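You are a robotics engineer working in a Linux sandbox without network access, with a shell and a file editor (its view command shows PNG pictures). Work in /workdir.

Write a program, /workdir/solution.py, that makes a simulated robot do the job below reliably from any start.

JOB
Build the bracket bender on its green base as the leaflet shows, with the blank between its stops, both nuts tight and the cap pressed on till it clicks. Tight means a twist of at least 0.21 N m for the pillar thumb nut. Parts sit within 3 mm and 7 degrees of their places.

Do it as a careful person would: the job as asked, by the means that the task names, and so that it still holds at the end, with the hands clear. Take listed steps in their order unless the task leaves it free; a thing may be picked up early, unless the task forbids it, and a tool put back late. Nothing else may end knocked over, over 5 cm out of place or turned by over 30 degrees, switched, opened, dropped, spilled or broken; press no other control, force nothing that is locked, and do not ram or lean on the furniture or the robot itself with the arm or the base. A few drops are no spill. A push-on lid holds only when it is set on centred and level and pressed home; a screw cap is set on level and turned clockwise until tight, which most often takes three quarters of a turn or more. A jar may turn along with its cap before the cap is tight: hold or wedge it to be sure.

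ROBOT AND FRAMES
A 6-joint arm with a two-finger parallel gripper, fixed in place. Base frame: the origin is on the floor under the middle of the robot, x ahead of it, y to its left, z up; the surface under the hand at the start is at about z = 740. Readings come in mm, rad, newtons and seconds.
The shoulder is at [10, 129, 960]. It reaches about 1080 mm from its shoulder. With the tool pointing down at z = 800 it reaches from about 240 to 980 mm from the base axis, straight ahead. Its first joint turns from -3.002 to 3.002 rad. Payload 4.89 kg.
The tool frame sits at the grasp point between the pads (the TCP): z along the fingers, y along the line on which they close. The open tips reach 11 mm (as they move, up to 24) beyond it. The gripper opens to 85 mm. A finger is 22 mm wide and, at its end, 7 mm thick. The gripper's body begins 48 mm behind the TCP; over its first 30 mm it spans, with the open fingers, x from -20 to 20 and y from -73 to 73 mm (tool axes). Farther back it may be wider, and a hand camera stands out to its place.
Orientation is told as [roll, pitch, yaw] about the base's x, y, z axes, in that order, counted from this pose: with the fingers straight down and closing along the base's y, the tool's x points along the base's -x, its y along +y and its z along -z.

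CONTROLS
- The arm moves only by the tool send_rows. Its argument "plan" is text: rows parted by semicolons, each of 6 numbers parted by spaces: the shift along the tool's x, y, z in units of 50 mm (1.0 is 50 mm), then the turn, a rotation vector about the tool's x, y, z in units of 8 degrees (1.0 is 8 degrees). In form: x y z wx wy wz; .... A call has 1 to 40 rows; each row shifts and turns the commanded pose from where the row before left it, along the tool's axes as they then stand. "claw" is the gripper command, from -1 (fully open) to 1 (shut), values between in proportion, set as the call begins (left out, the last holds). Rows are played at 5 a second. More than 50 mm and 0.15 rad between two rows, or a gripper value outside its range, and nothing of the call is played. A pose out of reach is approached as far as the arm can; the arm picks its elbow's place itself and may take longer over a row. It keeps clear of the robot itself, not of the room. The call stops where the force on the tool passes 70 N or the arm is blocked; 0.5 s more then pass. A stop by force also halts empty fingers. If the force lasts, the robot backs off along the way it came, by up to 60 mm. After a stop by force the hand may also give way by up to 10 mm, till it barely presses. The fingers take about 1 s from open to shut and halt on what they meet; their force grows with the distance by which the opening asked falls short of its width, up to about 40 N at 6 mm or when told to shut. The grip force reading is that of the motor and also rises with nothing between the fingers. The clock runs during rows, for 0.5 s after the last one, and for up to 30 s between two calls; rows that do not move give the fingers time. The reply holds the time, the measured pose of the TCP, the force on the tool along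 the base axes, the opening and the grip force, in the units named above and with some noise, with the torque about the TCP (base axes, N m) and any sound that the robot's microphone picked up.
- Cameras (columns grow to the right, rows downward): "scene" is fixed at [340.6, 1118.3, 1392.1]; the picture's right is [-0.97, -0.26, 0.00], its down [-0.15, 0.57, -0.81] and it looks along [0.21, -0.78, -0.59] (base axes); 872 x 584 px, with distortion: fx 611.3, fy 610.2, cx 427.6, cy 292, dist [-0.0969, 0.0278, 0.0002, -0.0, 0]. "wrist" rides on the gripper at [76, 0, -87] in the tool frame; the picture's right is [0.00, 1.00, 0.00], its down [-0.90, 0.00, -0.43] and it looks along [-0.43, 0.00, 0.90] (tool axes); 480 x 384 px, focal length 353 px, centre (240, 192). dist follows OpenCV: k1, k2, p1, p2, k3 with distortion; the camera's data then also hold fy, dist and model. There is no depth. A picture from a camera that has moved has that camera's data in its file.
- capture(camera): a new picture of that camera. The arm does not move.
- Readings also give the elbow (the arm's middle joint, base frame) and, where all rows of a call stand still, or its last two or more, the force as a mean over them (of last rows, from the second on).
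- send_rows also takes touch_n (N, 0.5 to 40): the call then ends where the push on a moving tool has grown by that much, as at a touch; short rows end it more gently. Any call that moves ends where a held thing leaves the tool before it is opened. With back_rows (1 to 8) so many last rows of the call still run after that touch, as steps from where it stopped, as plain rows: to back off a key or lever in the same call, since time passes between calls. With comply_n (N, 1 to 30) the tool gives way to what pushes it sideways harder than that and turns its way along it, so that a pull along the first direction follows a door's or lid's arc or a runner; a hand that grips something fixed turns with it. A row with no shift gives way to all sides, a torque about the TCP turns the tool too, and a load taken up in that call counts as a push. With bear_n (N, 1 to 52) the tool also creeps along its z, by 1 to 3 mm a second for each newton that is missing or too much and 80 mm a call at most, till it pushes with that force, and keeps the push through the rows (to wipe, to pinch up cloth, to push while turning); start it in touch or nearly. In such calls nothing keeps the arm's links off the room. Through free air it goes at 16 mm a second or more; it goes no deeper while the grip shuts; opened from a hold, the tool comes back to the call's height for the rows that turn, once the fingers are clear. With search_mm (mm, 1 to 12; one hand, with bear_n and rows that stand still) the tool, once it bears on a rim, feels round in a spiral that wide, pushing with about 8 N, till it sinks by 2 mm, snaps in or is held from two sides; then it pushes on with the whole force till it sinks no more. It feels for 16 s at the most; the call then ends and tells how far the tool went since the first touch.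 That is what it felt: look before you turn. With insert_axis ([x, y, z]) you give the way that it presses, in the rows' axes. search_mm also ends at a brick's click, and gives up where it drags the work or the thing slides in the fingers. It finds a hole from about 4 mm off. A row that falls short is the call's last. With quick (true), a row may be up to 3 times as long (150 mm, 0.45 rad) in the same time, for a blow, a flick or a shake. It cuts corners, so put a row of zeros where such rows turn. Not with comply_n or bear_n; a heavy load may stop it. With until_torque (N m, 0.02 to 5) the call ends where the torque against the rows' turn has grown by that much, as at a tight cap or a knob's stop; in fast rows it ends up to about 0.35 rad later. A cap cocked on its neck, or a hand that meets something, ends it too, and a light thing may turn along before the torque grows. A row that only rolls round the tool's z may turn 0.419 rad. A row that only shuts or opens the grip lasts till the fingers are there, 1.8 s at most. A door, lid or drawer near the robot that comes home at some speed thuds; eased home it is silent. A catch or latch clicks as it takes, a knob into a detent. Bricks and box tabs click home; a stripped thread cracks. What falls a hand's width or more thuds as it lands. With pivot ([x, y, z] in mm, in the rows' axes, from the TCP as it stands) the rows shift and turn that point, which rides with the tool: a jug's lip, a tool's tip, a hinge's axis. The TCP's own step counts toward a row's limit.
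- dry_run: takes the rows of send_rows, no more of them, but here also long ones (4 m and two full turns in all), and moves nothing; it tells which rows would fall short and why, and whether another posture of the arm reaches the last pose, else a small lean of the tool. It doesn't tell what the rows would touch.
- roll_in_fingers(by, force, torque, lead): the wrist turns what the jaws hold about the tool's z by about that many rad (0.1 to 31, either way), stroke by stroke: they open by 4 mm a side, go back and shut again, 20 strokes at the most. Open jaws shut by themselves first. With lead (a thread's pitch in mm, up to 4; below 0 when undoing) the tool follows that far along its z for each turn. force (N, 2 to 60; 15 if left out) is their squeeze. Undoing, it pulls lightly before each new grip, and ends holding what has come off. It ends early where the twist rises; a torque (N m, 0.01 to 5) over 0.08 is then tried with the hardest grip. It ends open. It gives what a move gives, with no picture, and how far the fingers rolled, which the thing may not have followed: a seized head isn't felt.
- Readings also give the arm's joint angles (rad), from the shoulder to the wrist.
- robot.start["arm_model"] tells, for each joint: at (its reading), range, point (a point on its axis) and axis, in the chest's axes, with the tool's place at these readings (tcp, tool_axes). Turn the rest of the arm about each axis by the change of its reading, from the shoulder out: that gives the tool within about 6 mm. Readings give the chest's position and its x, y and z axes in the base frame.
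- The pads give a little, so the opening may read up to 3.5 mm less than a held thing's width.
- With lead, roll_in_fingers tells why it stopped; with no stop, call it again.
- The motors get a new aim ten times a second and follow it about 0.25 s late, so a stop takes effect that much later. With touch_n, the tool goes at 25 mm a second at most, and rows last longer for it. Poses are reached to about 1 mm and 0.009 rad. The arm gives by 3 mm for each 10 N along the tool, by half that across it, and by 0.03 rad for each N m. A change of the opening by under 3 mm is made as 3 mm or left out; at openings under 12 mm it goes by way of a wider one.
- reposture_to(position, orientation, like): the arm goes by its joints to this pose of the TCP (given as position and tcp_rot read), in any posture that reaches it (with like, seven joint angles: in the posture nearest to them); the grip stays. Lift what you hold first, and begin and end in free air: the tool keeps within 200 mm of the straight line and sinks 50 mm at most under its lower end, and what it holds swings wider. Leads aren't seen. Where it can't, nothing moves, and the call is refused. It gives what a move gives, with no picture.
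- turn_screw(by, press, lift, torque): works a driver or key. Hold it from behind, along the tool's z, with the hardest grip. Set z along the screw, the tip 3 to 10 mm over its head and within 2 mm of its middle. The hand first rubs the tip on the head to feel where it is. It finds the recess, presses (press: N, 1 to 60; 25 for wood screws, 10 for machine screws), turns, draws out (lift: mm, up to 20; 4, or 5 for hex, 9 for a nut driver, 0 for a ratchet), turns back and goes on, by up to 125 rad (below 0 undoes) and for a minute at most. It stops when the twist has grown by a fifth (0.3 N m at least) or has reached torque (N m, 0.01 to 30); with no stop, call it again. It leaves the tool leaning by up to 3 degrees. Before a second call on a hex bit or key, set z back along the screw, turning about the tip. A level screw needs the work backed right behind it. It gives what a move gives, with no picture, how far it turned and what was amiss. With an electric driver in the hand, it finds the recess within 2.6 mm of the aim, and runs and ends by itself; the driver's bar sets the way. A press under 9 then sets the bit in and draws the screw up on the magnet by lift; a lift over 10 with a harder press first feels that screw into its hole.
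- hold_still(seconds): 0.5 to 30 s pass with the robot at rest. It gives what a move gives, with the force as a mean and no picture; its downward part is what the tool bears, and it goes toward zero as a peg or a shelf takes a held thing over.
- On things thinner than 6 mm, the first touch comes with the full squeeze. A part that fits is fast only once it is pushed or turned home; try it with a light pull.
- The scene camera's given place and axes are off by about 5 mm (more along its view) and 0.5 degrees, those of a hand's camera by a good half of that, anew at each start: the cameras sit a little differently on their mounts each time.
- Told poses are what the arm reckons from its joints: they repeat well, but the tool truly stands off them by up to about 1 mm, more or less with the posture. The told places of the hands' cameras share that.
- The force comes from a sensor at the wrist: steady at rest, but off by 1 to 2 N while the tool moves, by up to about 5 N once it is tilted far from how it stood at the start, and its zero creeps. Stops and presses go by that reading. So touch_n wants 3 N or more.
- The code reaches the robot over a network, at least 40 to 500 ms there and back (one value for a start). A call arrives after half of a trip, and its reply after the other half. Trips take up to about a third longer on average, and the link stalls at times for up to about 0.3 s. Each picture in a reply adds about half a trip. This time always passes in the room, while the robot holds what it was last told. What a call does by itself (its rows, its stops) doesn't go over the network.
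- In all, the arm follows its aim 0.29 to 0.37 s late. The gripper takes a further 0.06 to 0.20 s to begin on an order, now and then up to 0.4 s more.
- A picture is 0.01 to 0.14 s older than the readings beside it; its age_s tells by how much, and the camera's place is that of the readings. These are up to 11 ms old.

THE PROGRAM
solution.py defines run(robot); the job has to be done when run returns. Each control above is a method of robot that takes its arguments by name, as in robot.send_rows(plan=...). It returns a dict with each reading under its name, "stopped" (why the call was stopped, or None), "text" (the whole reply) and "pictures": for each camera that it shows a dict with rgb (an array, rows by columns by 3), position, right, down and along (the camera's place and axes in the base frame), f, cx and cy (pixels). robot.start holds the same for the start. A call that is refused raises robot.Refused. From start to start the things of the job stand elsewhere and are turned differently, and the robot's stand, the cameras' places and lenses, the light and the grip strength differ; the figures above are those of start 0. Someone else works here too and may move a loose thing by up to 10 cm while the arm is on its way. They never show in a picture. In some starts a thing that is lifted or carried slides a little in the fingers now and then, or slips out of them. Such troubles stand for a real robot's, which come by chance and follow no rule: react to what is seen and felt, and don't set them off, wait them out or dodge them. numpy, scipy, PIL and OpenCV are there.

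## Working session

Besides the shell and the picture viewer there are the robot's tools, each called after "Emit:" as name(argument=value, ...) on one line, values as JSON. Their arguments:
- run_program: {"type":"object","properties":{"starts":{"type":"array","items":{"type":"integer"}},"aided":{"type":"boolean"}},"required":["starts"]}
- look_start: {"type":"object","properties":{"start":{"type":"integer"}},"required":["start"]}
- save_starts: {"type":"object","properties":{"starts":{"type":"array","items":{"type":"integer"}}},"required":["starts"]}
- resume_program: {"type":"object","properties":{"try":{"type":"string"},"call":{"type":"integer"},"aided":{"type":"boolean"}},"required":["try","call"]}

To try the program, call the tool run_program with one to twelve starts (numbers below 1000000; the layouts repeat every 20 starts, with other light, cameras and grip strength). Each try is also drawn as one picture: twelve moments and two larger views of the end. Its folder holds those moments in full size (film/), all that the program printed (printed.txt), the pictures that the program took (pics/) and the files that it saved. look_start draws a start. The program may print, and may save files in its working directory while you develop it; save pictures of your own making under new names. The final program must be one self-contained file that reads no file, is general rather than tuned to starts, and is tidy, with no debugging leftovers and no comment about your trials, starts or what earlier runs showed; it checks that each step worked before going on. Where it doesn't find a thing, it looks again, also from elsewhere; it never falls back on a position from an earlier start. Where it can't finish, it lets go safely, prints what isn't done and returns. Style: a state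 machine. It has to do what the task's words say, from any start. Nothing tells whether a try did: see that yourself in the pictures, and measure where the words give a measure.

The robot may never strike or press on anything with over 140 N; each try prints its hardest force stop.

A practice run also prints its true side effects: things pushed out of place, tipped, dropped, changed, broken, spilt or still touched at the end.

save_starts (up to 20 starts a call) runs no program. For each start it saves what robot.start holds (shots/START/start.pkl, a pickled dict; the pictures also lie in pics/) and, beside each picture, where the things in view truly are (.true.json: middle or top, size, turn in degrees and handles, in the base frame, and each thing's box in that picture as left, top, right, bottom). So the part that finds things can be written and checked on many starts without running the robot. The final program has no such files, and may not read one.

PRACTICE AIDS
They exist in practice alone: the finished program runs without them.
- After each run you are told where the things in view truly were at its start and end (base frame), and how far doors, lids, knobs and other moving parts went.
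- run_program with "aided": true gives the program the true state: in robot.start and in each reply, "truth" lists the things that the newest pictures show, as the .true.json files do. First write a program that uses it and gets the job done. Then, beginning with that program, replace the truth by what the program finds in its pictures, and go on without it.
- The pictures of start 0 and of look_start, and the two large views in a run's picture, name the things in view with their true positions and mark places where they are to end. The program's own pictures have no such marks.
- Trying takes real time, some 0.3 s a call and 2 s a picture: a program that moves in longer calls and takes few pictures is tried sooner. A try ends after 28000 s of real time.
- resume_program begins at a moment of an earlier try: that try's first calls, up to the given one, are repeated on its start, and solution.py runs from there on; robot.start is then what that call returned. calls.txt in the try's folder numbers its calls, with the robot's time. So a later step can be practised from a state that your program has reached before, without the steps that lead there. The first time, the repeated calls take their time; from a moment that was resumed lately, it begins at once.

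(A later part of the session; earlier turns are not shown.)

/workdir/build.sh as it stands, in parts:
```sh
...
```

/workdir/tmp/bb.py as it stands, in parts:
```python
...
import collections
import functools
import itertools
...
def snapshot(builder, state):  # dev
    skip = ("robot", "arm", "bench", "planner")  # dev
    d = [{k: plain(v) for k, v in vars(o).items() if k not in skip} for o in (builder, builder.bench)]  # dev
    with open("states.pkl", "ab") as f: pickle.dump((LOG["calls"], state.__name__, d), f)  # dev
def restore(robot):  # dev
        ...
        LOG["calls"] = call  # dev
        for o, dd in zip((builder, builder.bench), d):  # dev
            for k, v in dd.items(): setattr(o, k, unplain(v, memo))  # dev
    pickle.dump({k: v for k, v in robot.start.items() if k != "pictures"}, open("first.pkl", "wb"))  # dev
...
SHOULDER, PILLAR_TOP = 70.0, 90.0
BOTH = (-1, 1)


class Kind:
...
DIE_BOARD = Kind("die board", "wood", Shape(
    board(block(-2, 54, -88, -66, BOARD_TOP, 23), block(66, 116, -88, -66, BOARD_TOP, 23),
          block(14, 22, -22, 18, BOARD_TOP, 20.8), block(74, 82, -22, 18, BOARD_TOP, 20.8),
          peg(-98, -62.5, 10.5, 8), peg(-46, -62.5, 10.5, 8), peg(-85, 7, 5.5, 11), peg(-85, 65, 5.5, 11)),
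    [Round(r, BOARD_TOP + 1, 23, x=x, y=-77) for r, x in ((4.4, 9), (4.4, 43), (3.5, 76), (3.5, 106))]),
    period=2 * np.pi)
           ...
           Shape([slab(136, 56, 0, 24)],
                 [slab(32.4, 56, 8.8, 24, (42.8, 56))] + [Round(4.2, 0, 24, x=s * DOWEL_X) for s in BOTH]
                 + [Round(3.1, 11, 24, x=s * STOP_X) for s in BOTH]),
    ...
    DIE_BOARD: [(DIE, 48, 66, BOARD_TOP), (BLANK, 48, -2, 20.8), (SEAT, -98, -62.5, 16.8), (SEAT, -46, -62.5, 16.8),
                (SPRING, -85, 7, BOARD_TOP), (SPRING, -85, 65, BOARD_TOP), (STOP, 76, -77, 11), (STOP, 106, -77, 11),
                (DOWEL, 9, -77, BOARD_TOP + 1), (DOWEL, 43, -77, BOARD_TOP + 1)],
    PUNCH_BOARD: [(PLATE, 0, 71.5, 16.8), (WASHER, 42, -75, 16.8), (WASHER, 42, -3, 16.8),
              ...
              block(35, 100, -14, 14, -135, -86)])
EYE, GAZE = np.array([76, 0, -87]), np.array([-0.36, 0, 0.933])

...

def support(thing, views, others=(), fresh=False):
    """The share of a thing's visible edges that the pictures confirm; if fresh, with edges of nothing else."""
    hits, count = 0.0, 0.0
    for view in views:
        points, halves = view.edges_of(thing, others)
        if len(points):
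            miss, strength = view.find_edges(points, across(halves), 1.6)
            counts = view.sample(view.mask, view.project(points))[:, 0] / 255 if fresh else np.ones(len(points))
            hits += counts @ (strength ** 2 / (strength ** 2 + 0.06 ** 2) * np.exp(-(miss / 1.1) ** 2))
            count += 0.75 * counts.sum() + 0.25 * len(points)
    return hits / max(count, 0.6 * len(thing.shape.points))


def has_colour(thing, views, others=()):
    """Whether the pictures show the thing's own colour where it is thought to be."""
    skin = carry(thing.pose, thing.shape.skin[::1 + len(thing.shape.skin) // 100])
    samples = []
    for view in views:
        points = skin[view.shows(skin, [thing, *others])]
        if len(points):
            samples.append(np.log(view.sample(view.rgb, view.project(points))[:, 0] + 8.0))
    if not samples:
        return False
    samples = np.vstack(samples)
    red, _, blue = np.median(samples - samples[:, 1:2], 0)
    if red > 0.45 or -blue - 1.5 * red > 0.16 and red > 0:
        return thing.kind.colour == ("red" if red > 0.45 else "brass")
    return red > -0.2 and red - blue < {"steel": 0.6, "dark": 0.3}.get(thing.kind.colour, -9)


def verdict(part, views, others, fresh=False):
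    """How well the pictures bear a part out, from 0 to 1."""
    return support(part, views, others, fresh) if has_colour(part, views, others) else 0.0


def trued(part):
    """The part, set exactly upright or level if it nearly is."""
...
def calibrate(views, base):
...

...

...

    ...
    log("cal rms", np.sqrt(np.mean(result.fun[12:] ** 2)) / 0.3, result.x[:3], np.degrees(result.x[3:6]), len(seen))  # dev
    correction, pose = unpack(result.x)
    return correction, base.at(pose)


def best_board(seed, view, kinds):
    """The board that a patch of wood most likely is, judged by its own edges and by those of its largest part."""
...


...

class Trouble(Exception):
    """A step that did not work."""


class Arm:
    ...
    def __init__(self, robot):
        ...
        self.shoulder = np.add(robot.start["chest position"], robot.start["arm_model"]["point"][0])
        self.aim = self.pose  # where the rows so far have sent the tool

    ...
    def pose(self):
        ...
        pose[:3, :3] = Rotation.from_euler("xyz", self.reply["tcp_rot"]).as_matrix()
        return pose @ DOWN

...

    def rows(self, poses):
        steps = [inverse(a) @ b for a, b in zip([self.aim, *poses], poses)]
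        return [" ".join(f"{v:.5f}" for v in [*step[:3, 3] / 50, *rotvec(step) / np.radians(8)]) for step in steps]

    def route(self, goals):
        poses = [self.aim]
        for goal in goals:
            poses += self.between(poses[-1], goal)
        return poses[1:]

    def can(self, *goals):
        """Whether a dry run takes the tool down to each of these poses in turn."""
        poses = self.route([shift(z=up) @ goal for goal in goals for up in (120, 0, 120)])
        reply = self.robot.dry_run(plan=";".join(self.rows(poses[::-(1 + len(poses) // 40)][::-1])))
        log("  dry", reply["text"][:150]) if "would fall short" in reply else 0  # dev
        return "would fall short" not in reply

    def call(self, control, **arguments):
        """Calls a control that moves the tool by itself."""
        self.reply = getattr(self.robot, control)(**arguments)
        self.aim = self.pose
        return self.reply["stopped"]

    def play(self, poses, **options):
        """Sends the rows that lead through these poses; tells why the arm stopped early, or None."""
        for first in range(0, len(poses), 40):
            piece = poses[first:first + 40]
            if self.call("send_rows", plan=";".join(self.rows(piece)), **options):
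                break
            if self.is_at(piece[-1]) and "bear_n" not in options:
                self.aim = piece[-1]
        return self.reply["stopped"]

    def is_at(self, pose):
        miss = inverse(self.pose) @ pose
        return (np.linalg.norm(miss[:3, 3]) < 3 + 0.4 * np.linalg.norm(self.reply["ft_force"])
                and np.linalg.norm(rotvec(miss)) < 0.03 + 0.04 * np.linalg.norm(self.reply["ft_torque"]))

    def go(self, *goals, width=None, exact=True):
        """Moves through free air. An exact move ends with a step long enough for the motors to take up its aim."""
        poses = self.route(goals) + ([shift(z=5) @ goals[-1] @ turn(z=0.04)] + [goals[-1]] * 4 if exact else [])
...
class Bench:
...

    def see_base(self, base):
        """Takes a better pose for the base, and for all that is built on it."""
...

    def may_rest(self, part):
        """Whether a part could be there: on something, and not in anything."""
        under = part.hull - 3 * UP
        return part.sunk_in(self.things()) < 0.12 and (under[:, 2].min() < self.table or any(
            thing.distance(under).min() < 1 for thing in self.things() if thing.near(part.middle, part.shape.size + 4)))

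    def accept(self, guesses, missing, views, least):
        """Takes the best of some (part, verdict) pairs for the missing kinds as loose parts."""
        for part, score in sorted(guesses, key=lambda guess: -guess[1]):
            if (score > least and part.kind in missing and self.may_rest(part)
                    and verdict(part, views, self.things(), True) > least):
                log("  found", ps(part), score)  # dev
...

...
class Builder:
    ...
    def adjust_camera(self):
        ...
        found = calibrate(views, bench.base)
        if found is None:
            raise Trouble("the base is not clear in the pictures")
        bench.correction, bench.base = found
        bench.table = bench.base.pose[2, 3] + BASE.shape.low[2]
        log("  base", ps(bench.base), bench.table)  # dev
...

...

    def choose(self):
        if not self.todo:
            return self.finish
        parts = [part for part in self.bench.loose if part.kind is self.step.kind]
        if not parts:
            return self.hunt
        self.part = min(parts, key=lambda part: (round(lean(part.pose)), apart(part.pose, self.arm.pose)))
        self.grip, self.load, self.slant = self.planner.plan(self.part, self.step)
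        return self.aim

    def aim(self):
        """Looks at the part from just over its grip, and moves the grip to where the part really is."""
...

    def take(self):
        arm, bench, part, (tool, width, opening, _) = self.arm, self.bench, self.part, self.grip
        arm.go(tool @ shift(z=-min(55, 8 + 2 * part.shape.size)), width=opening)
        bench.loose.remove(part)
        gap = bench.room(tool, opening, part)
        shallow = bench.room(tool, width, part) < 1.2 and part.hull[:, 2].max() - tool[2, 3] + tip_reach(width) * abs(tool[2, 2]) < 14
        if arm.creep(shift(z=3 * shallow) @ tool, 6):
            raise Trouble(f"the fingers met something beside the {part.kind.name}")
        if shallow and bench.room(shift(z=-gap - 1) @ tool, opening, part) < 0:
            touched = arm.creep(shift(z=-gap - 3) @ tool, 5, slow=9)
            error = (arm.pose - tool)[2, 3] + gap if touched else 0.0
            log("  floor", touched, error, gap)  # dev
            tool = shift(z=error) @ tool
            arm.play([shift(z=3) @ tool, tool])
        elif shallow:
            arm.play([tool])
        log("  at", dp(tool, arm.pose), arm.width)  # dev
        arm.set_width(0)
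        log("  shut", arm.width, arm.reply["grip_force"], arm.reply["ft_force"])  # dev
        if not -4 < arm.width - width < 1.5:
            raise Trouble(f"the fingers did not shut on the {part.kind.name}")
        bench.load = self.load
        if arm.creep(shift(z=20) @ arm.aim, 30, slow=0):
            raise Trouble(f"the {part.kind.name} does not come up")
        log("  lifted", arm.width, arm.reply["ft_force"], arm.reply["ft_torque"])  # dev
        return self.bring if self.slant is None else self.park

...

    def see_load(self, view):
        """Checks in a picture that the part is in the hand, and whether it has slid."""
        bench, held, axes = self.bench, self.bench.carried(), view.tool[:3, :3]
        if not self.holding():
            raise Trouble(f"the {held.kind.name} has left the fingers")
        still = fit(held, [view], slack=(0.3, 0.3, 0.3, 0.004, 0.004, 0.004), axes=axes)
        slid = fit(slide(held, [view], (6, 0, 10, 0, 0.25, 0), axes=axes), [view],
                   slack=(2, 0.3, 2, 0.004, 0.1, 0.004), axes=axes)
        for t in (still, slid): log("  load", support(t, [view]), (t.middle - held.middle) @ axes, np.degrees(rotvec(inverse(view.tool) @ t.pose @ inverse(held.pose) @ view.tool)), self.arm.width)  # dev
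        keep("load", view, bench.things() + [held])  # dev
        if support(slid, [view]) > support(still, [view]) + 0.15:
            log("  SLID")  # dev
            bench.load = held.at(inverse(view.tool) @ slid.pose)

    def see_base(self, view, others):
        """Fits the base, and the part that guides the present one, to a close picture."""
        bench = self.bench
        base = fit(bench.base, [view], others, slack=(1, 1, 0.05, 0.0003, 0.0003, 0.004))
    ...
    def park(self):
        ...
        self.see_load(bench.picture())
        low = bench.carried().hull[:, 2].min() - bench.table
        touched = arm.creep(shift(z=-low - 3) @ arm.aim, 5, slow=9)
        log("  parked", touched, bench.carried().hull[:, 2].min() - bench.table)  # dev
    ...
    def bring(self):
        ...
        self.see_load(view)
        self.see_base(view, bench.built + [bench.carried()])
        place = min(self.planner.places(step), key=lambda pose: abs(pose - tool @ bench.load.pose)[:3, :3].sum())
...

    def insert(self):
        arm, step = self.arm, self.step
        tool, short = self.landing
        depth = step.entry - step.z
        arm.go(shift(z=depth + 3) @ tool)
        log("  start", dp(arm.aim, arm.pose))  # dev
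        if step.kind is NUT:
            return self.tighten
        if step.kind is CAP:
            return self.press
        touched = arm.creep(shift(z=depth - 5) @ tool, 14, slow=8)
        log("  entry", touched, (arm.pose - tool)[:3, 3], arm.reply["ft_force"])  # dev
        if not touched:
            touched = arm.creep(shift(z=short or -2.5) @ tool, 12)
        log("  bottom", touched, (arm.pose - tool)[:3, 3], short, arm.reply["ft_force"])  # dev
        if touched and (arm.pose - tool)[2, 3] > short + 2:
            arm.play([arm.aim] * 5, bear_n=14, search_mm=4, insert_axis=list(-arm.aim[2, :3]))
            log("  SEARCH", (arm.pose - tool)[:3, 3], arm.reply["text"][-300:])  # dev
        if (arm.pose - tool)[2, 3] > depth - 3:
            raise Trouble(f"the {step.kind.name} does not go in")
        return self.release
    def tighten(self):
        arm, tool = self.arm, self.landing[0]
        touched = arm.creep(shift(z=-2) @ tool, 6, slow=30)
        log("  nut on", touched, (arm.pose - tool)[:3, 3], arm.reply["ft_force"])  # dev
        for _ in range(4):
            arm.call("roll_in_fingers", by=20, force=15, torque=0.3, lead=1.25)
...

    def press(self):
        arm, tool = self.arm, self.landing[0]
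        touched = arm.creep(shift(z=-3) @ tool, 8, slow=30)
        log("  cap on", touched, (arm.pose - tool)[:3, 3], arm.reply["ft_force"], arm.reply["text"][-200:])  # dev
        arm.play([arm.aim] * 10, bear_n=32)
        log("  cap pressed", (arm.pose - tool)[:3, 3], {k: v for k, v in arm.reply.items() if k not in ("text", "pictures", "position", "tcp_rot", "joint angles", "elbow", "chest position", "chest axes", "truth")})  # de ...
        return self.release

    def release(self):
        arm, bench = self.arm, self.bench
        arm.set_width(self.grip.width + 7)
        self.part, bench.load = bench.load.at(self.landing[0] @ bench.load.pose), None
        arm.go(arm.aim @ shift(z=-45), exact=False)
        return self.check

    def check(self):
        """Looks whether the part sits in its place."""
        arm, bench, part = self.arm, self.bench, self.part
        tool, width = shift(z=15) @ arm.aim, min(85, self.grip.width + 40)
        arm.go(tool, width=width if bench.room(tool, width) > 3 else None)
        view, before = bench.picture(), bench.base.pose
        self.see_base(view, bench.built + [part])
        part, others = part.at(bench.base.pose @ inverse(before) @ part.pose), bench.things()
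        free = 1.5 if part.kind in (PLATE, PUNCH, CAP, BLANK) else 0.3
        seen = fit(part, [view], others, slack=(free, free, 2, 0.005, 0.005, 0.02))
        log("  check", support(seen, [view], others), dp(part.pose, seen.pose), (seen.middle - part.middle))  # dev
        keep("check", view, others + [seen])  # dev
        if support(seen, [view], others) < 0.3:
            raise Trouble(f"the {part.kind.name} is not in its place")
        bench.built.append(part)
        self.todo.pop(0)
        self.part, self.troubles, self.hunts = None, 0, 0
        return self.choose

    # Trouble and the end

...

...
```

```bash
cd /workdir/tmp; python - <<'E'
from ed import *
sub('20_kit','Round(4.2, 0, 24, x=s * DOWEL_X)','Round(4.3, 0, 24, x=s * DOWEL_X)')
sub('20_kit','''EYE, GAZE =''','''OPEN_PADS = Shape([block(10.7, 11, 44.15, 49.4, -26.4, 7.6), block(10.7, 11, -49.4, -44.15, -26.4, 7.6)])
EYE, GAZE =''')
func('40_find','support','''
def support(thing, views, others=(), fresh=False):
    """The share of a thing's visible edges that the pictures confirm; if fresh, with edges of nothing else."""
    hits, count = 0.0, 0.0
    for view in views:
        points, halves = view.edges_of(thing, others)
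        if len(points):
            miss, strength = view.find_edges(points, across(halves), 1.6)
            counts = view.sample(view.mask, view.project(points))[:, 0] / 255 if fresh else np.ones(len(points))
            hits += counts @ (strength ** 2 / (strength ** 2 + 0.06 ** 2) * np.exp(-(miss / 1.1) ** 2))
            count += 0.75 * counts.sum() + 0.25 * len(view.edges_of(thing)[0] if fresh else points)
    return hits / max(count, 0.6 * len(thing.shape.points))
''')
func('40_find','has_colour','''
def has_colour(thing, views, others=()):
    """Whether the pictures show the thing's own colour on it, or on its top, which mirrors nothing but the light."""
    skin = carry(thing.pose, thing.shape.skin)
    for points in (skin, skin[thing.distance(skin + UP) > 0.7]):
        points, samples = points[::1 + len(points) // 100], []
        for view in views:
            seen = points[view.shows(points, [thing, *others])]
            if len(seen):
                samples.extend(np.log(view.sample(view.rgb, view.project(seen))[:, 0] + 8.0))
        if samples and thing.kind.colour in colour_names(*np.median([rgb - rgb[1] for rgb in samples], 0)[::2]):
            return True
    return False


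def colour_names(red, blue):
    """What a colour may be called, given the logarithms of its red and blue over its green."""
    if red > 0.45:
        return ["red"]
    if red > 0 and -blue - 1.5 * red > 0.16:
        return ["brass"]
    return [name for name, most in (("steel", 0.6), ("dark", 0.3)) if red > -0.2 and red - blue < most]
''')
sub('40_find','''def best_board(''','''def pads_offset(views):
    """Where the open fingers stand in the told tool frame, from pictures of them before various things; or None."""
    view = copy.copy(views[0])
    view.rgb, view.screens = np.uint8(np.mean([each.rgb for each in views], 0)), []
    axes = view.tool[:3, :3]
    pads = slide(Thing(OPEN_PADS, view.tool), [view], (4, 4, 4, 0, 0, 0), axes=axes)
    pads = fit(pads, [view], slack=(5, 5, 5, 1e-4, 1e-4, 0.005), reaches=(3, 2, 1.5, 1.2), axes=axes)
    log("  pads", dp(view.tool, pads.pose), support(pads, [view]))  # dev
    return inverse(view.tool) @ pads.pose if support(pads, [view]) > 0.45 else None


def best_board(''')
sub('00_head','import functools','import copy\nimport functools')
s=open('../src/50_arm.py').read()
s=s[:s.index('    def rows(self')]+'''    def rows(self, poses):
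        told = [pose @ inverse(self.offset) for pose in [self.aim, *poses]]
        steps = [inverse(a) @ b for a, b in zip(told, told[1:])]
        return ";".join(" ".join(f"{v:.5f}" for v in [*step[:3, 3] / 50, *rotvec(step) / np.radians(8)])
                        for step in steps)

    def route(self, goals):
        poses = [self.aim]
        for goal in goals:
            poses += self.between(poses[-1], goal)
        return poses[1:]

    def can(self, *goals):
        """Whether a dry run takes the tool down to each of these poses in turn."""
        poses = self.route([shift(z=up) @ goal for goal in goals for up in (120, 0, 120)])
        reply = self.robot.dry_run(plan=self.rows(poses[::-(1 + len(poses) // 40)][::-1]))
        log("  dry", reply["text"][:150]) if "would fall short" in reply else 0  # dev
        return "would fall short" not in reply

    def call(self, control, **arguments):
        """Calls a control; tells why it stopped, or None."""
        self.reply = getattr(self.robot, control)(**arguments)
        self.aim = self.pose
        return self.reply["stopped"]

    def play(self, poses, **options):
        """Sends the rows that lead through these poses; tells why the arm stopped early, or None."""
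        for first in range(0, len(poses), 40):
            piece = poses[first:first + 40]
            if self.call("send_rows", plan=self.rows(piece), **options):
                break
            if self.miss(piece[-1]) < 12:
                self.aim = piece[-1]
        return self.reply["stopped"]

    def miss(self, pose):
        """How far the tool is from a pose, its turn counted at the hand's length."""
        error = inverse(self.pose) @ pose
        return max(np.linalg.norm(error[:3, 3]), 150 * np.linalg.norm(rotvec(error)))

    def go(self, *goals, width=None, exact=True):
        """Moves through free air. An exact move ends with a step long enough for the motors to take up its aim."""
        poses = self.route(goals) + ([shift(z=5) @ goals[-1] @ turn(z=0.04)] + [goals[-1]] * 4 if exact else [])
        stopped = self.play(poses, **({} if width is None else claw(width)))
        if stopped or self.miss(goals[-1]) > 7:
            self.aim = self.pose
            raise Trouble(f"the arm did not arrive ({(stopped or 'out of reach').split(';')[0]})")

    def creep(self, goal, force, step=1.2, way=UP):
        """Comes to a pose along an axis in short rows; tells whether a touch of this force ended the move."""
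        length = way @ (self.aim - goal)[:3, 3]
        rests = np.linspace(length, 0, 1 + max(1, int(abs(length) / step)))[1:]
        touched = bool(self.play([shift(*rest * way) @ goal for rest in rests], touch_n=force))
        if touched:
            self.aim = shift(*way * (way @ (self.pose - goal)[:3, 3])) @ goal
        return touched

    def bear(self, force, seconds=1, **options):
        """Pushes straight down with this force, then eases off where the tool got to; tells what was heard."""
        self.call("send_rows", plan=self.rows([self.aim] * 5 * seconds), bear_n=force,
                  insert_axis=list(-self.aim[2, :3]), **options)
        log("  bear", self.reply["ft_force"], {k: v for k, v in self.reply.items() if k in ("heard", "stopped", "the tool went since the first touch")})  # dev
        heard, here = self.reply.get("heard", ""), self.pose
        self.aim = shift(*-GIVE * np.array(self.reply["ft_force"])) @ here
        self.play([here])
        return heard

    def set_width(self, width):
        self.play([self.aim], **claw(width))


def claw(width):
    return {"claw": float(np.clip(1 - width / 42.5, -1, 1))}

'''
s=s.replace('''        self.aim = self.pose  # where''','''        self.offset = np.eye(4)  # from the told tool frame to the one between the pads
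        self.aim = self.pose  # where''').replace('return pose @ DOWN','return pose @ DOWN @ self.offset').replace('class Trouble','GIVE = 0.33  # how far the arm gives for each newton\n\n\nclass Trouble')
open('../src/50_arm.py','w').write(s)

func('60_bench','may_rest','''
    def may_rest(self, part):
        """Whether a part could be there: on something, and neither in nor under anything."""
        near = [thing for thing in self.things() if thing.near(part.middle, part.shape.size + 20)]
        under = part.hull - 3 * UP
        over = np.append(part.middle[:2], part.hull[:, 2].max()) + np.outer(np.arange(20), UP)
        return (part.sunk_in(near) < 0.12
                and all(thing.distance(over).min() > 0 for thing in near if thing in self.loose)
                and (under[:, 2].min() < self.table or any(thing.distance(under).min() < 1 for thing in near)))
''')
sub('60_bench','''            if (score > least and part.kind in missing and self.may_rest(part)
                    and verdict(part, views, self.things(), True) > least):''','''            wanted = least - (0.12 if part.shape.size > LARGE else 0)
            if (score > wanted and part.kind in missing and self.may_rest(part)
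                    and verdict(part, views, self.things(), True) > wanted):''')
sub('20_kit','BOTH = (-1, 1)\n','BOTH = (-1, 1)\nLARGE = 30.0  # the size from which a part has edges enough to be told at a glance\n')

sub('80_build','''        if found is None:
            raise Trouble("the base is not clear in the pictures")
        bench.correction, bench.base = found
''','''        offset = found and pads_offset(views)
        if offset is None:
            raise Trouble("the base and the fingers are not clear in the pictures")
        bench.correction, bench.base = found
        self.arm.offset, self.arm.aim = self.arm.offset @ offset, self.arm.aim @ offset
''')
sub('40_find','''    correction, pose = unpack(result.x)
''','''    correction, pose = unpack(result.x)
    for view in views:
        view.pose = view.told @ correction
''')
func('80_build','choose','''
    def choose(self):
        if not self.todo:
            return self.finish
        parts = [part for part in self.bench.loose if part.kind is self.step.kind]
        if not parts or self.hunts < 2 and len(parts) < sum(step.kind is self.step.kind for step in self.todo):
            return self.hunt
        self.part = min(parts, key=lambda part: (round(lean(part.pose)), apart(part.pose, self.bench.base.pose)))
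        self.grip, self.load, self.slant = self.planner.plan(self.part, self.step)
        return self.aim
''')
func('80_build','take','''
    def take(self):
        arm, bench, part, (tool, width, opening, _) = self.arm, self.bench, self.part, self.grip
        arm.go(tool @ shift(z=-min(55, 8 + 2 * part.shape.size)), width=opening)
        bench.loose.remove(part)
        growth = tip_reach(width) - tip_reach(opening)
        scant = part.hull[:, 2].max() - carry(tool, [0, 0, tip_reach(width)])[2] < 2
        if arm.creep(tool @ shift(z=(growth + 3) * scant), 6, 2.5, tool[:3, 2]):
            log("  floor", dp(tool, arm.pose))  # dev
            if (inverse(tool) @ arm.pose)[2, 3] < -2.5:
                raise Trouble(f"the fingers met something beside the {part.kind.name}")
            arm.play([arm.aim @ shift(z=-growth - 3.4), arm.aim @ shift(z=-growth - 0.4)])
        elif scant:
            arm.play([tool])
        log("  at", dp(tool, arm.pose), arm.width)  # dev
        x, _, z = (inverse(arm.pose) @ tool)[:3, 3]
        arm.set_width(0)
        log("  shut", arm.width, arm.reply["grip_force"], arm.reply["ft_force"])  # dev
        if not -4 < arm.width - width < 1.5:
            raise Trouble(f"the fingers did not shut on the {part.kind.name}")
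        bench.load = self.load.at(shift(x, 0, z) @ self.load.pose)
        if arm.creep(shift(z=21) @ arm.aim, 25, 3):
            raise Trouble(f"the {part.kind.name} does not come up")
        log("  lifted", arm.width, arm.reply["ft_force"], arm.reply["ft_torque"])  # dev
        return self.bring if self.slant is None else self.park
''')
func('80_build','see_load','''
    def see_load(self, view):
        """Checks in a picture that the part is in the hand, and how it has slid or swung there."""
        bench, held, axes = self.bench, self.bench.carried(), view.tool[:3, :3]
        if not self.holding():
            raise Trouble(f"the {held.kind.name} has left the fingers")
        large = held.shape.size > LARGE
        sunk = slide(held.at(shift(z=-5) @ held.pose), [view], (0, 0, 6, 0, 0, 0))
        swung = slide(held, [view], (5, 0, 8, 0, 0.12 if large else 0.25, 0), axes=axes)
        tight, loose = (0.3, 0.1, 0.3, 0.002, 0.002, 0.002), (2, 0.3, 2, 0.002, 0.1, 0.004)
        tried = [(fit(guess, [view], slack=slack, axes=axes), doubt / (4 if large else 1))
                 for guess, slack, doubt in ((held, tight, 0), (sunk, tight, 0.06), (swung, loose, 0.16))]
        best = max(tried, key=lambda pair: support(pair[0], [view]) - pair[1])[0]
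        for t, _ in tried: log("  load", "*" if t is best else " ", support(t, [view]), (t.middle - held.middle) @ axes, np.degrees(rotvec(inverse(view.tool) @ t.pose @ inverse(held.pose) @ view.tool)), self.arm.width)  # dev
        keep("load", view, bench.things() + [held])  # dev
        bench.load = held.at(inverse(view.tool) @ best.pose)
''')
func('80_build','see_base','''
    def see_base(self, views, part):
        """Fits the base, and the part that guides the present one, to close pictures."""
        bench = self.bench
        for thing in [bench.base] + [thing for thing in bench.built if thing.kind is self.step.on]:
            others = bench.things(thing) + [part]
            seen = fit(thing, views, others, slack=(0.7, 0.7, 0.05, 0.0003, 0.0003, 0.004))
            log("  guide", thing.kind.name, support(seen, views, others), dp(thing.pose, seen.pose))  # dev
            if support(seen, views, others) > 0.12:
                change = seen.pose @ inverse(thing.pose)
                for moved in [thing] + (bench.built if thing is bench.base else []):
                    moved.pose = change @ moved.pose
''')
func('60_bench','see_base','')
sub('60_bench','from")\n\n\n','from")\n\n')
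sub('80_build','''        low = bench.carried().hull[:, 2].min() - bench.table
        touched = arm.creep(shift(z=-low - 3) @ arm.aim, 5, slow=9)''','''        low = bench.carried().hull[:, 2].min() - bench.table
        touched = arm.creep(shift(z=-low - 3) @ arm.aim, 5)''')
sub('80_build','self.see_base(view, bench.built + [bench.carried()])','self.see_base([view], bench.carried())')
func('80_build','insert','''
    def insert(self):
        arm, step, (tool, short) = self.arm, self.step, self.landing
        depth = step.entry - step.z
        arm.go(shift(z=depth + 13) @ tool)
        touched = arm.creep(shift(z=depth + 3) @ tool, 6, 2.5)
        log("  start", touched, dp(arm.aim, arm.pose))  # dev
        if not touched:
            arm.aim = arm.pose
            touched = arm.creep(shift(z=short or -2.5) @ tool, 8)
        log("  bottom", touched, (arm.pose - tool)[:3, 3], short, arm.reply["ft_force"])  # dev
        if step.kind is NUT:
            return self.tighten
        if touched and (arm.pose - tool)[2, 3] > (depth - 3 if step.kind is CAP else short + 2.5):
            arm.bear(11, search_mm=4)
            log("  SEARCH", (arm.pose - tool)[:3, 3])  # dev
        if not self.holding() or (arm.pose - tool)[2, 3] > depth - 3:
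            raise Trouble(f"the {step.kind.name} does not go in")
        return self.press if step.kind is CAP else self.release
''')
sub('80_build','''        touched = arm.creep(shift(z=-2) @ tool, 6, slow=30)
        log("  nut on", touched, (arm.pose - tool)[:3, 3], arm.reply["ft_force"])  # dev
''','')
func('80_build','press','''
    def press(self):
        arm, tool = self.arm, self.landing[0]
        arm.set_width(self.grip.width + 7)
        arm.go(shift(z=45) @ arm.aim, exact=False)
        arm.set_width(0)
        top = carry(tool @ self.bench.load.pose, [0, 0, CAP.height])
        goal = shift(*top - carry(tool, [0, 0, tip_reach(0)])) @ tool
        touched = arm.creep(shift(z=-3) @ goal, 6)
        log("  cap top", touched, (arm.pose - goal)[:3, 3], arm.reply.get("heard"))  # dev
        for force in (15, 25, 35):
            heard = arm.bear(force, 2)
            log("  cap pressed", force, heard, (arm.pose - goal)[:3, 3])  # dev
            if "click" in heard:
                break
        arm.go(shift(z=10) @ arm.aim, exact=False)
        return self.release
''')
func('80_build','check','''
    def check(self):
        """Looks whether the part sits in its place, and from two sides if the first picture leaves a doubt."""
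        arm, bench, part = self.arm, self.bench, self.part
        tool, width = shift(z=15) @ arm.aim, min(85, self.grip.width + 40)
        arm.go(tool, width=width if bench.room(tool, width) > 3 else None)
        views, others = [bench.picture()], bench.things()
        self.see_base(views, part)
        part = part.at(min(self.planner.places(self.step), key=lambda pose: abs(pose - part.pose)[:3, :3].sum()))
        play = 1.0 if part.kind in (PLATE, BLANK) else 0.3
        for second_look in (False, True):
            if second_look:
                views = [bench.look(part.middle, 185, bench.backward() + side) for side in (-0.9, 0.9)]
            seated = fit(part, views, others, slack=(play, play, 0.3, 0.002, 0.002, 0.02))
            raised = slide(part.at(shift(z=22) @ part.pose), views, (0, 0, 22, 0, 0, 0), others)
            raised = fit(raised, views, others, slack=(play, play, 3, 0.05, 0.05, 0.02))
            scores = [support(guess, views, others) for guess in (seated, raised)]
            log("  check", scores[0], dp(part.pose, seated.pose), "raised", scores[1], dp(part.pose, raised.pose))  # dev
            keep("check", views[-1], others + [seated])  # dev
            stuck = scores[1] > scores[0] + 0.05 and raised.middle[2] - part.middle[2] > 3
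            if scores[0] > 0.33 and not stuck:
                bench.built.append(part.at(shift(*(seated.middle - part.middle)[:2]) @ part.pose))
                self.todo.pop(0)
                self.part, self.troubles, self.hunts = None, 0, 0
                return self.choose
        if stuck and scores[1] > 0.45:
            bench.loose.append(raised)
        raise Trouble(f"the {part.kind.name} is not in its place")
''')
sub('80_build','''        self.hunts = 0
        return self.hunt''','''        self.hunts = 0
        return self.choose''')
sub('05_dev','for o in (builder, builder.bench)]','for o in (builder, builder.bench)] + [{"offset": plain(builder.arm.offset)}]')
sub('05_dev','zip((builder, builder.bench), d):  # dev\n            for k, v in dd.items(): setattr(o, k, unplain(v, memo))  # dev','zip((builder, builder.bench, builder.arm), d):  # dev\n            for k, v in dd.items(): setattr(o, k, unplain(v, memo))  # dev\n        builder.arm.aim = builder.arm.pose  # dev')
E
cd ..; ./build.sh dev; cat > tmp/ts.py <<'E'
# ts.py folder... : replay the first two scans offline (no close looks) and compare with the truth
from vv import *
import bb,re,collections
NAMES={'channel die':'die','scribed bracket blank':'blank','punch plate':'plate','forming punch':'punch','steel dowel':'dowel','blank stop':'stop','spring seat':'spring seat','urethane spring':'spring','guide bush':'bush','pillar washer':'washer'}
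def truth(st):
    txt=open('/workdir/tmp/survey.txt').read().split('== %d '%(st%20))[1].split('==')[0]
    return [(NAMES[m[1]],np.array(eval(m[2]))) for m in re.finditer(r'\n    ([a-z ]+) (\[[^\]]*\])',txt) if m[1] in NAMES]
class R: pass
def state(folder,name,k=0):
    f=open('/workdir/runs/%s/states.pkl'%folder,'rb')
    while True:
        n,s,d=pickle.load(f)
        if s==name:
            k-=1
            if k<0: break
    r=R(); r.start=pickle.load(open('/workdir/runs/%s/first.pkl'%folder,'rb')); b=Builder(r); memo={}
    for o,dd in zip((b,b.bench,b.arm),d):
        for a,v in dd.items(): setattr(o,a,unplain(v,memo))
    b.arm.can=lambda *a:True
    return b
if __name__=='__main__':
  verbose='-v' in sys.argv
  if not verbose: bb.log=lambda *a:None
  for folder in [a for a in sys.argv[1:] if a!='-v']:
    b=state(folder,'find_parts').bench; t0=time.time()
    S=[int(g.split('/v')[1][:3]) for g in sorted(glob.glob('../runs/%s/v*_scan.pkl'%folder))][:12]; asked=[]
    def look(p,dist,yaw=None,swing=0):
        if dist==290: return lv(folder,S.pop(0))
        asked.append(p); v=lv(folder,1); v.pose=shift(5000,0,0)@v.pose; return v
    b.look=look
    for board in b.boards: b.scan(board.middle,[h[0] for h in HOMES[board.kind]])
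    T=truth(int(folder.split('start')[1])); L=list(b.loose); out=[]
    for n,p in T:
        m=[t for t in L if t.kind.name==n and np.linalg.norm(t.middle-p)<4.5]
        if m: L.remove(m[0])
        else: out.append('%s %s%s'%('doubt' if any(np.linalg.norm(a-p)<15 for a in asked) else 'MISS',n,p))
    c=collections.Counter(t.kind.name for t in b.loose)
    out+=['EXTRA '+ps(t) for t in L if t.kind.name not in('nut','cap','washer') or lean(t.pose)>.1]+['no '+k for k,n in (('nut',2),('cap',1),('washer',2)) if c[k]<n]
    print(folder,'%.0fs'%(time.time()-t0),len(asked)//2,'looks','; '.join(out))
E
cd tmp; python ts.py 014_start22 014_start23 014_start28 013_start20 013_start25 013_start26 013_start28
```

```text
014_start22 16s 2 looks doubt stop[525. 514. 763.]; doubt stop[528. 484. 763.]; EXTRA cap (519.3 184.7 755.8) lean 14.2 yaw 0.6
014_start23 15s 2 looks doubt stop[572. 230. 763.]; doubt stop[569. 201. 763.]
014_start28 22s 4 looks doubt stop[524. 524. 763.]; doubt dowel[576. 731. 755.]; doubt stop[524. 494. 763.]; doubt bush[604.  72. 759.]
013_start20 18s 8 looks doubt stop[537. 520. 763.]; doubt dowel[595. 460. 744.]; doubt stop[536. 450. 744.]
013_start25 12s 2 looks doubt stop[624. 274. 763.]; doubt stop[624. 244. 763.]
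013_start26 23s 3 looks doubt stop[530. 431. 763.]; doubt stop[529. 401. 763.]; doubt bush[598. -36. 759.]
013_start28 19s 3 looks doubt stop[524. 524. 763.]; doubt dowel[576. 731. 755.]; doubt stop[524. 494. 763.]
```

```bash
cd /workdir/tmp; cat > t30.py <<'E'
from vv import *
ims=[]
for f,n in (('014_start28',15),('014_start28',16),('014_start22',24)):
    v=lv(f,n); t=v.things[-1]; print(ps(t)); s=7; c=v.project(t.middle)
    M=np.array([[s,0,220-s*c[0]],[0,s,260-s*c[1]]]); im=cv2.warpAffine(v.rgb[:,:,::-1],M,(440,520),flags=cv2.INTER_CUBIC)
    for g,col in ((t,(255,0,255)),([x for x in v.things if x.kind is DIE_BOARD][0],(255,255,0))):
        for q in v.project(v.edges_of(g,[o for o in v.things if o is not g])[0]): cv2.circle(im,tuple(np.int32(np.round(M@[*q,1]))),1,col,-1)
    ims.append(im)
mont(ims,'a.png',3)
E
python t30.py
```

```text
stop (523.2 525.5 763.3) lean 0.0 yaw -97.1
stop (523.2 525.5 763.3) lean 0.0 yaw -97.1
stop (528.2 485.9 763.5) lean 0.0 yaw -0.0
```

View /workdir/tmp/a.png

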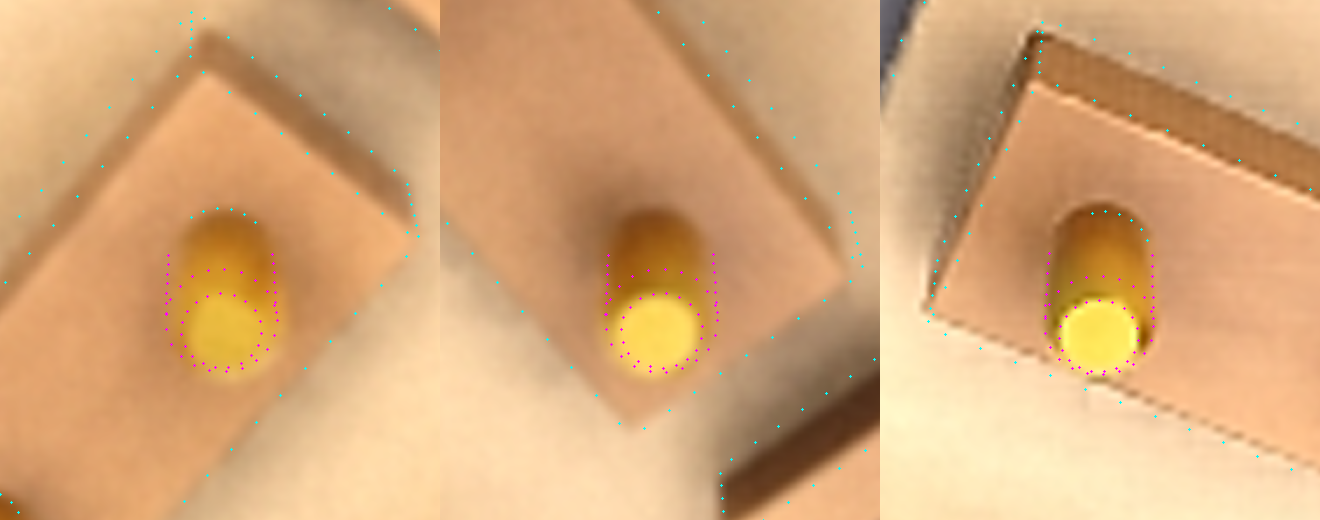

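```bash
cd /workdir/tmp; python - <<'E'
from ed import *
sub('20_kit','block(66, 116, -88, -66, BOARD_TOP, 23)','block(66, 116, -88, -66, BOARD_TOP, 21.3)')
sub('20_kit','(STOP, 76, -77, 11), (STOP, 106, -77, 11)','(STOP, 76, -77, 9.4), (STOP, 106, -77, 9.4)')
sub('20_kit','Round(r, BOARD_TOP + 1, 23, x=x, y=-77)','Round(r, BOARD_TOP, 23, x=x, y=-77)')
sub('20_kit','(DOWEL, 9, -77, BOARD_TOP + 1), (DOWEL, 43, -77, BOARD_TOP + 1)','(DOWEL, 9, -77, 9.2), (DOWEL, 43, -77, 9.2)')
E
cd ..; ./build.sh dev; cat > tmp/lint.py <<'E'
# crude check for undefined names / attributes in the built file
import ast,builtins,sys,re
src=open('/workdir/tmp/bb.py').read(); T=ast.parse(src); sys.path.insert(0,'/workdir/tmp'); import bb
def names(n): return {x.id for x in ast.walk(n) if isinstance(x,ast.Name) and isinstance(x.ctx,ast.Store)}|{a.arg for x in ast.walk(n) if isinstance(x,ast.arguments) for a in x.args+x.kwonlyargs+[y for y in (x.vararg,x.kwarg) if y]}|{x.name for x in ast.walk(n) if isinstance(x,(ast.FunctionDef,ast.ExceptHandler))}
F=[n for n in T.body if isinstance(n,ast.FunctionDef)]+[m for n in T.body if isinstance(n,ast.ClassDef) for m in n.body if isinstance(m,ast.FunctionDef)]
for f in F:
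    for x in ast.walk(f):
        if isinstance(x,ast.Name) and x.id not in names(f) and not hasattr(bb,x.id) and not hasattr(builtins,x.id): print('undefined',x.id,'in',f.name)
A={x.attr for x in ast.walk(T) if isinstance(x,ast.Attribute) and isinstance(x.ctx,ast.Store)}|{f.name for f in F}
for x in ast.walk(T):
    if isinstance(x,ast.Attribute) and isinstance(x.value,(ast.Name,ast.Attribute)) and getattr(x.value,'id',getattr(x.value,'attr','')) in('self','arm','bench','planner','view') and x.attr not in A: print('attr',x.attr,x.lineno)
for f in F:
    if len(re.findall(r'\b%s\b'%f.name,src))<2 and f.name[:2]!='__': print('unused',f.name)
E
python tmp/lint.py
```

```text
(no output)
```

Emit:
run_program(starts=[22,23,25])

```text
start 22: the program ran to its end; ended at 958 s after 385 calls; force stops 0; side effects: none; picture: runs/015_start22/film.png
truly, at the start (base frame, mm): bender base middle [609.0, 368.0, 794.0], turned -175.0 degrees; channel die middle [663.0, 557.0, 761.0], turned -84.0 degrees; scribed bracket blank middle [595.0, 550.0, 762.0], turned -84.0 degrees; punch plate middle [672.0, 50.0, 763.0], turned -90.0 degrees; forming punch middle [631.0, 209.0, 767.0], turned -172.0 degrees; steel dowel middle [648.0, 653.0, 764.0], turned -156.0 degrees; blank stop middle [525.0, 515.0, 763.0], turned -84.0 degrees; spring seat middle [520.0, 689.0, 759.0], turned -84.0 degrees; urethane spring middle [591.0, 684.0, 771.0], turned -84.0 degrees; guide bush middle [525.0, 110.0, 759.0], turned -67.0 degrees; pillar washer middle [526.0, 8.0, 759.0], turned -90.0 degrees; steel dowel middle [520.0, 602.0, 764.0], turned -44.0 degrees; blank stop middle [528.0, 485.0, 763.0], turned -84.0 degrees; spring seat middle [526.0, 637.0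, 759.0], turned -84.0 degrees; urethane spring middle [651.0, 710.0, 771.0], turned 81.0 degrees; guide bush middle [598.0, 64.0, 759.0], turned -90.0 degrees
truly, at the end (base frame, mm): bender base middle [609.0, 368.0, 794.0], turned -175.0 degrees; channel die middle [609.0, 367.0, 770.0], turned -175.0 degrees; scribed bracket blank middle [609.0, 367.0, 783.0], turned -175.0 degrees; punch plate middle [609.0, 368.0, 814.0], turned 5.0 degrees; forming punch middle [609.0, 368.0, 815.0], turned -176.0 degrees; urethane spring middle [519.0, 361.0, 785.0], turned -113.0 degrees; guide bush middle [519.0, 361.0, 818.0], turned -39.0 degrees; pillar washer middle [698.0, 376.0, 830.0], turned -53.0 degrees; spring seat middle [519.0, 361.0, 760.0], turned -115.0 degrees; guide bush middle [699.0, 375.0, 818.0], turned -65.0 degrees; pillar washer middle [520.0, 361.0, 830.0], turned -58.0 degrees; striking cap middle [519.0, 185.0, 756.0], turned 19.0 degrees; pillar thumb nut middle [556.0, 363.0, 828.0], turned 150.0 degrees; pillar thumb nut middle [685.0, 315.0, 754.0], turned 54.0 degrees; die parts board middle [592.0, 598.0, 752.0], turned -84.0 degrees
check: the nut is not in its place
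check: the nut is not in its place
choose: there is no room to grip the nut
choose: there is no room to grip the nut
Not done: nut, nut, cap

start 23: the program ran to its end; ended at 984 s after 466 calls; force stops 0; side effects: none; picture: runs/015_start23/film.png
truly, at the start (base frame, mm): bender base middle [646.0, 38.0, 794.0], turned 6.0 degrees; channel die middle [716.0, 246.0, 761.0], turned -95.0 degrees; scribed bracket blank middle [648.0, 252.0, 762.0], turned -95.0 degrees; punch plate middle [718.0, -246.0, 763.0], turned -91.0 degrees; forming punch middle [626.0, -124.0, 776.0], turned 2.0 degrees; steel dowel middle [566.0, 419.0, 764.0], turned 109.0 degrees; blank stop middle [572.0, 231.0, 763.0], turned -95.0 degrees; spring seat middle [601.0, 403.0, 759.0], turned -95.0 degrees; urethane spring middle [674.0, 421.0, 771.0], turned 146.0 degrees; guide bush middle [573.0, -229.0, 759.0], turned -91.0 degrees; pillar washer middle [571.0, -285.0, 759.0], turned -91.0 degrees; steel dowel middle [683.0, 344.0, 764.0], turned 9.0 degrees; blank stop middle [569.0, 201.0, 763.0], turned -95.0 degrees; spring seat middle [597.0, 351.0, 759.0], turned -95.0 degrees; urethane spring middle [730.0, 378.0, 771.0], turned -95.0 degrees; guide bush middle [644.0, -231.0, 759.0], turned -91.0 degrees
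truly, at the end (base frame, mm): bender base middle [646.0, 38.0, 794.0], turned 6.0 degrees; channel die middle [646.0, 38.0, 770.0], turned -174.0 degrees; scribed bracket blank middle [646.0, 39.0, 783.0], turned -174.0 degrees; punch plate middle [647.0, 38.0, 814.0], turned 6.0 degrees; forming punch middle [647.0, 39.0, 815.0], turned 6.0 degrees; urethane spring middle [736.0, 48.0, 785.0], turned 108.0 degrees; guide bush middle [736.0, 48.0, 818.0], turned -66.0 degrees; pillar washer middle [735.0, 48.0, 830.0], turned -54.0 degrees; spring seat middle [557.0, 29.0, 760.0], turned -135.0 degrees; urethane spring middle [556.0, 29.0, 785.0], turned -116.0 degrees; guide bush middle [557.0, 29.0, 818.0], turned -60.0 degrees; pillar washer middle [557.0, 28.0, 830.0], turned -67.0 degrees; striking cap middle [569.0, -144.0, 760.0], turned 11.0 degrees; pillar thumb nut middle [570.0, -341.0, 757.0], turned -91.0 degrees; pillar thumb nut middle [642.0, -343.0, 757.0], turned -91.0 degrees; die parts board middle [654.0, 300.0, 752.0], turned -95.0 degrees
check: the washer is not in its place
hunt: there is no place to look from
hunt: there is no place to look from
hunt: there is no place to look from
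Not done: washer, nut, nut, cap

start 25: the program ran to its end; ended at 1220 s after 513 calls; force stops 0; side effects: none; picture: runs/015_start25/film.png
truly, at the start (base frame, mm): bender base middle [708.0, 99.0, 794.0], turned 13.0 degrees; channel die middle [766.0, 302.0, 761.0], turned -90.0 degrees; scribed bracket blank middle [698.0, 302.0, 762.0], turned -90.0 degrees; punch plate middle [782.0, -199.0, 763.0], turned -95.0 degrees; forming punch middle [715.0, -109.0, 776.0], turned -95.0 degrees; steel dowel middle [596.0, 482.0, 755.0], turned -48.0 degrees; spring seat middle [638.0, 448.0, 759.0], turned -90.0 degrees; urethane spring middle [725.0, 405.0, 771.0], turned -2.0 degrees; guide bush middle [629.0, -120.0, 759.0], turned -33.0 degrees; pillar washer middle [633.0, -230.0, 759.0], turned -95.0 degrees; steel dowel middle [825.0, 372.0, 755.0], turned 120.0 degrees; spring seat middle [638.0, 396.0, 759.0], turned -90.0 degrees; urethane spring middle [768.0, 435.0, 771.0], turned -90.0 degrees; guide bush middle [692.0, -173.0, 759.0], turned 142.0 degrees; pillar washer middle [705.0, -235.0, 759.0], turned -95.0 degrees; striking cap middle [644.0, -65.0, 760.0], turned -154.0 degrees
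truly, at the end (base frame, mm): bender base middle [708.0, 99.0, 794.0], turned 13.0 degrees; channel die middle [709.0, 100.0, 770.0], turned -168.0 degrees; punch plate middle [708.0, 99.0, 814.0], turned 13.0 degrees; forming punch middle [707.0, 100.0, 815.0], turned -168.0 degrees; urethane spring middle [620.0, 80.0, 785.0], turned -26.0 degrees; guide bush middle [620.0, 80.0, 818.0], turned -7.0 degrees; pillar washer middle [795.0, 119.0, 830.0], turned -59.0 degrees; spring seat middle [620.0, 80.0, 760.0], turned -106.0 degrees; guide bush middle [796.0, 119.0, 818.0], turned -174.0 degrees; pillar washer middle [620.0, 79.0, 830.0], turned -69.0 degrees; striking cap middle [644.0, -65.0, 760.0], turned -154.0 degrees; pillar thumb nut middle [629.0, -285.0, 757.0], turned -95.0 degrees; pillar thumb nut middle [701.0, -291.0, 757.0], turned -95.0 degrees; punch parts board middle [710.0, -193.0, 752.0], turned -95.0 degrees; bender leaflet middle [958.0, 98.0, 873.0], turned -90.0 degrees; die parts board middle [700.0, 350.0, 752.0], turned -90.0 degrees
release: the arm did not arrive (out of reach)
hunt: there is no place to look from
hunt: there is no place to look from
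hunt: there is no place to look from
Not done: washer, nut, nut, cap
```

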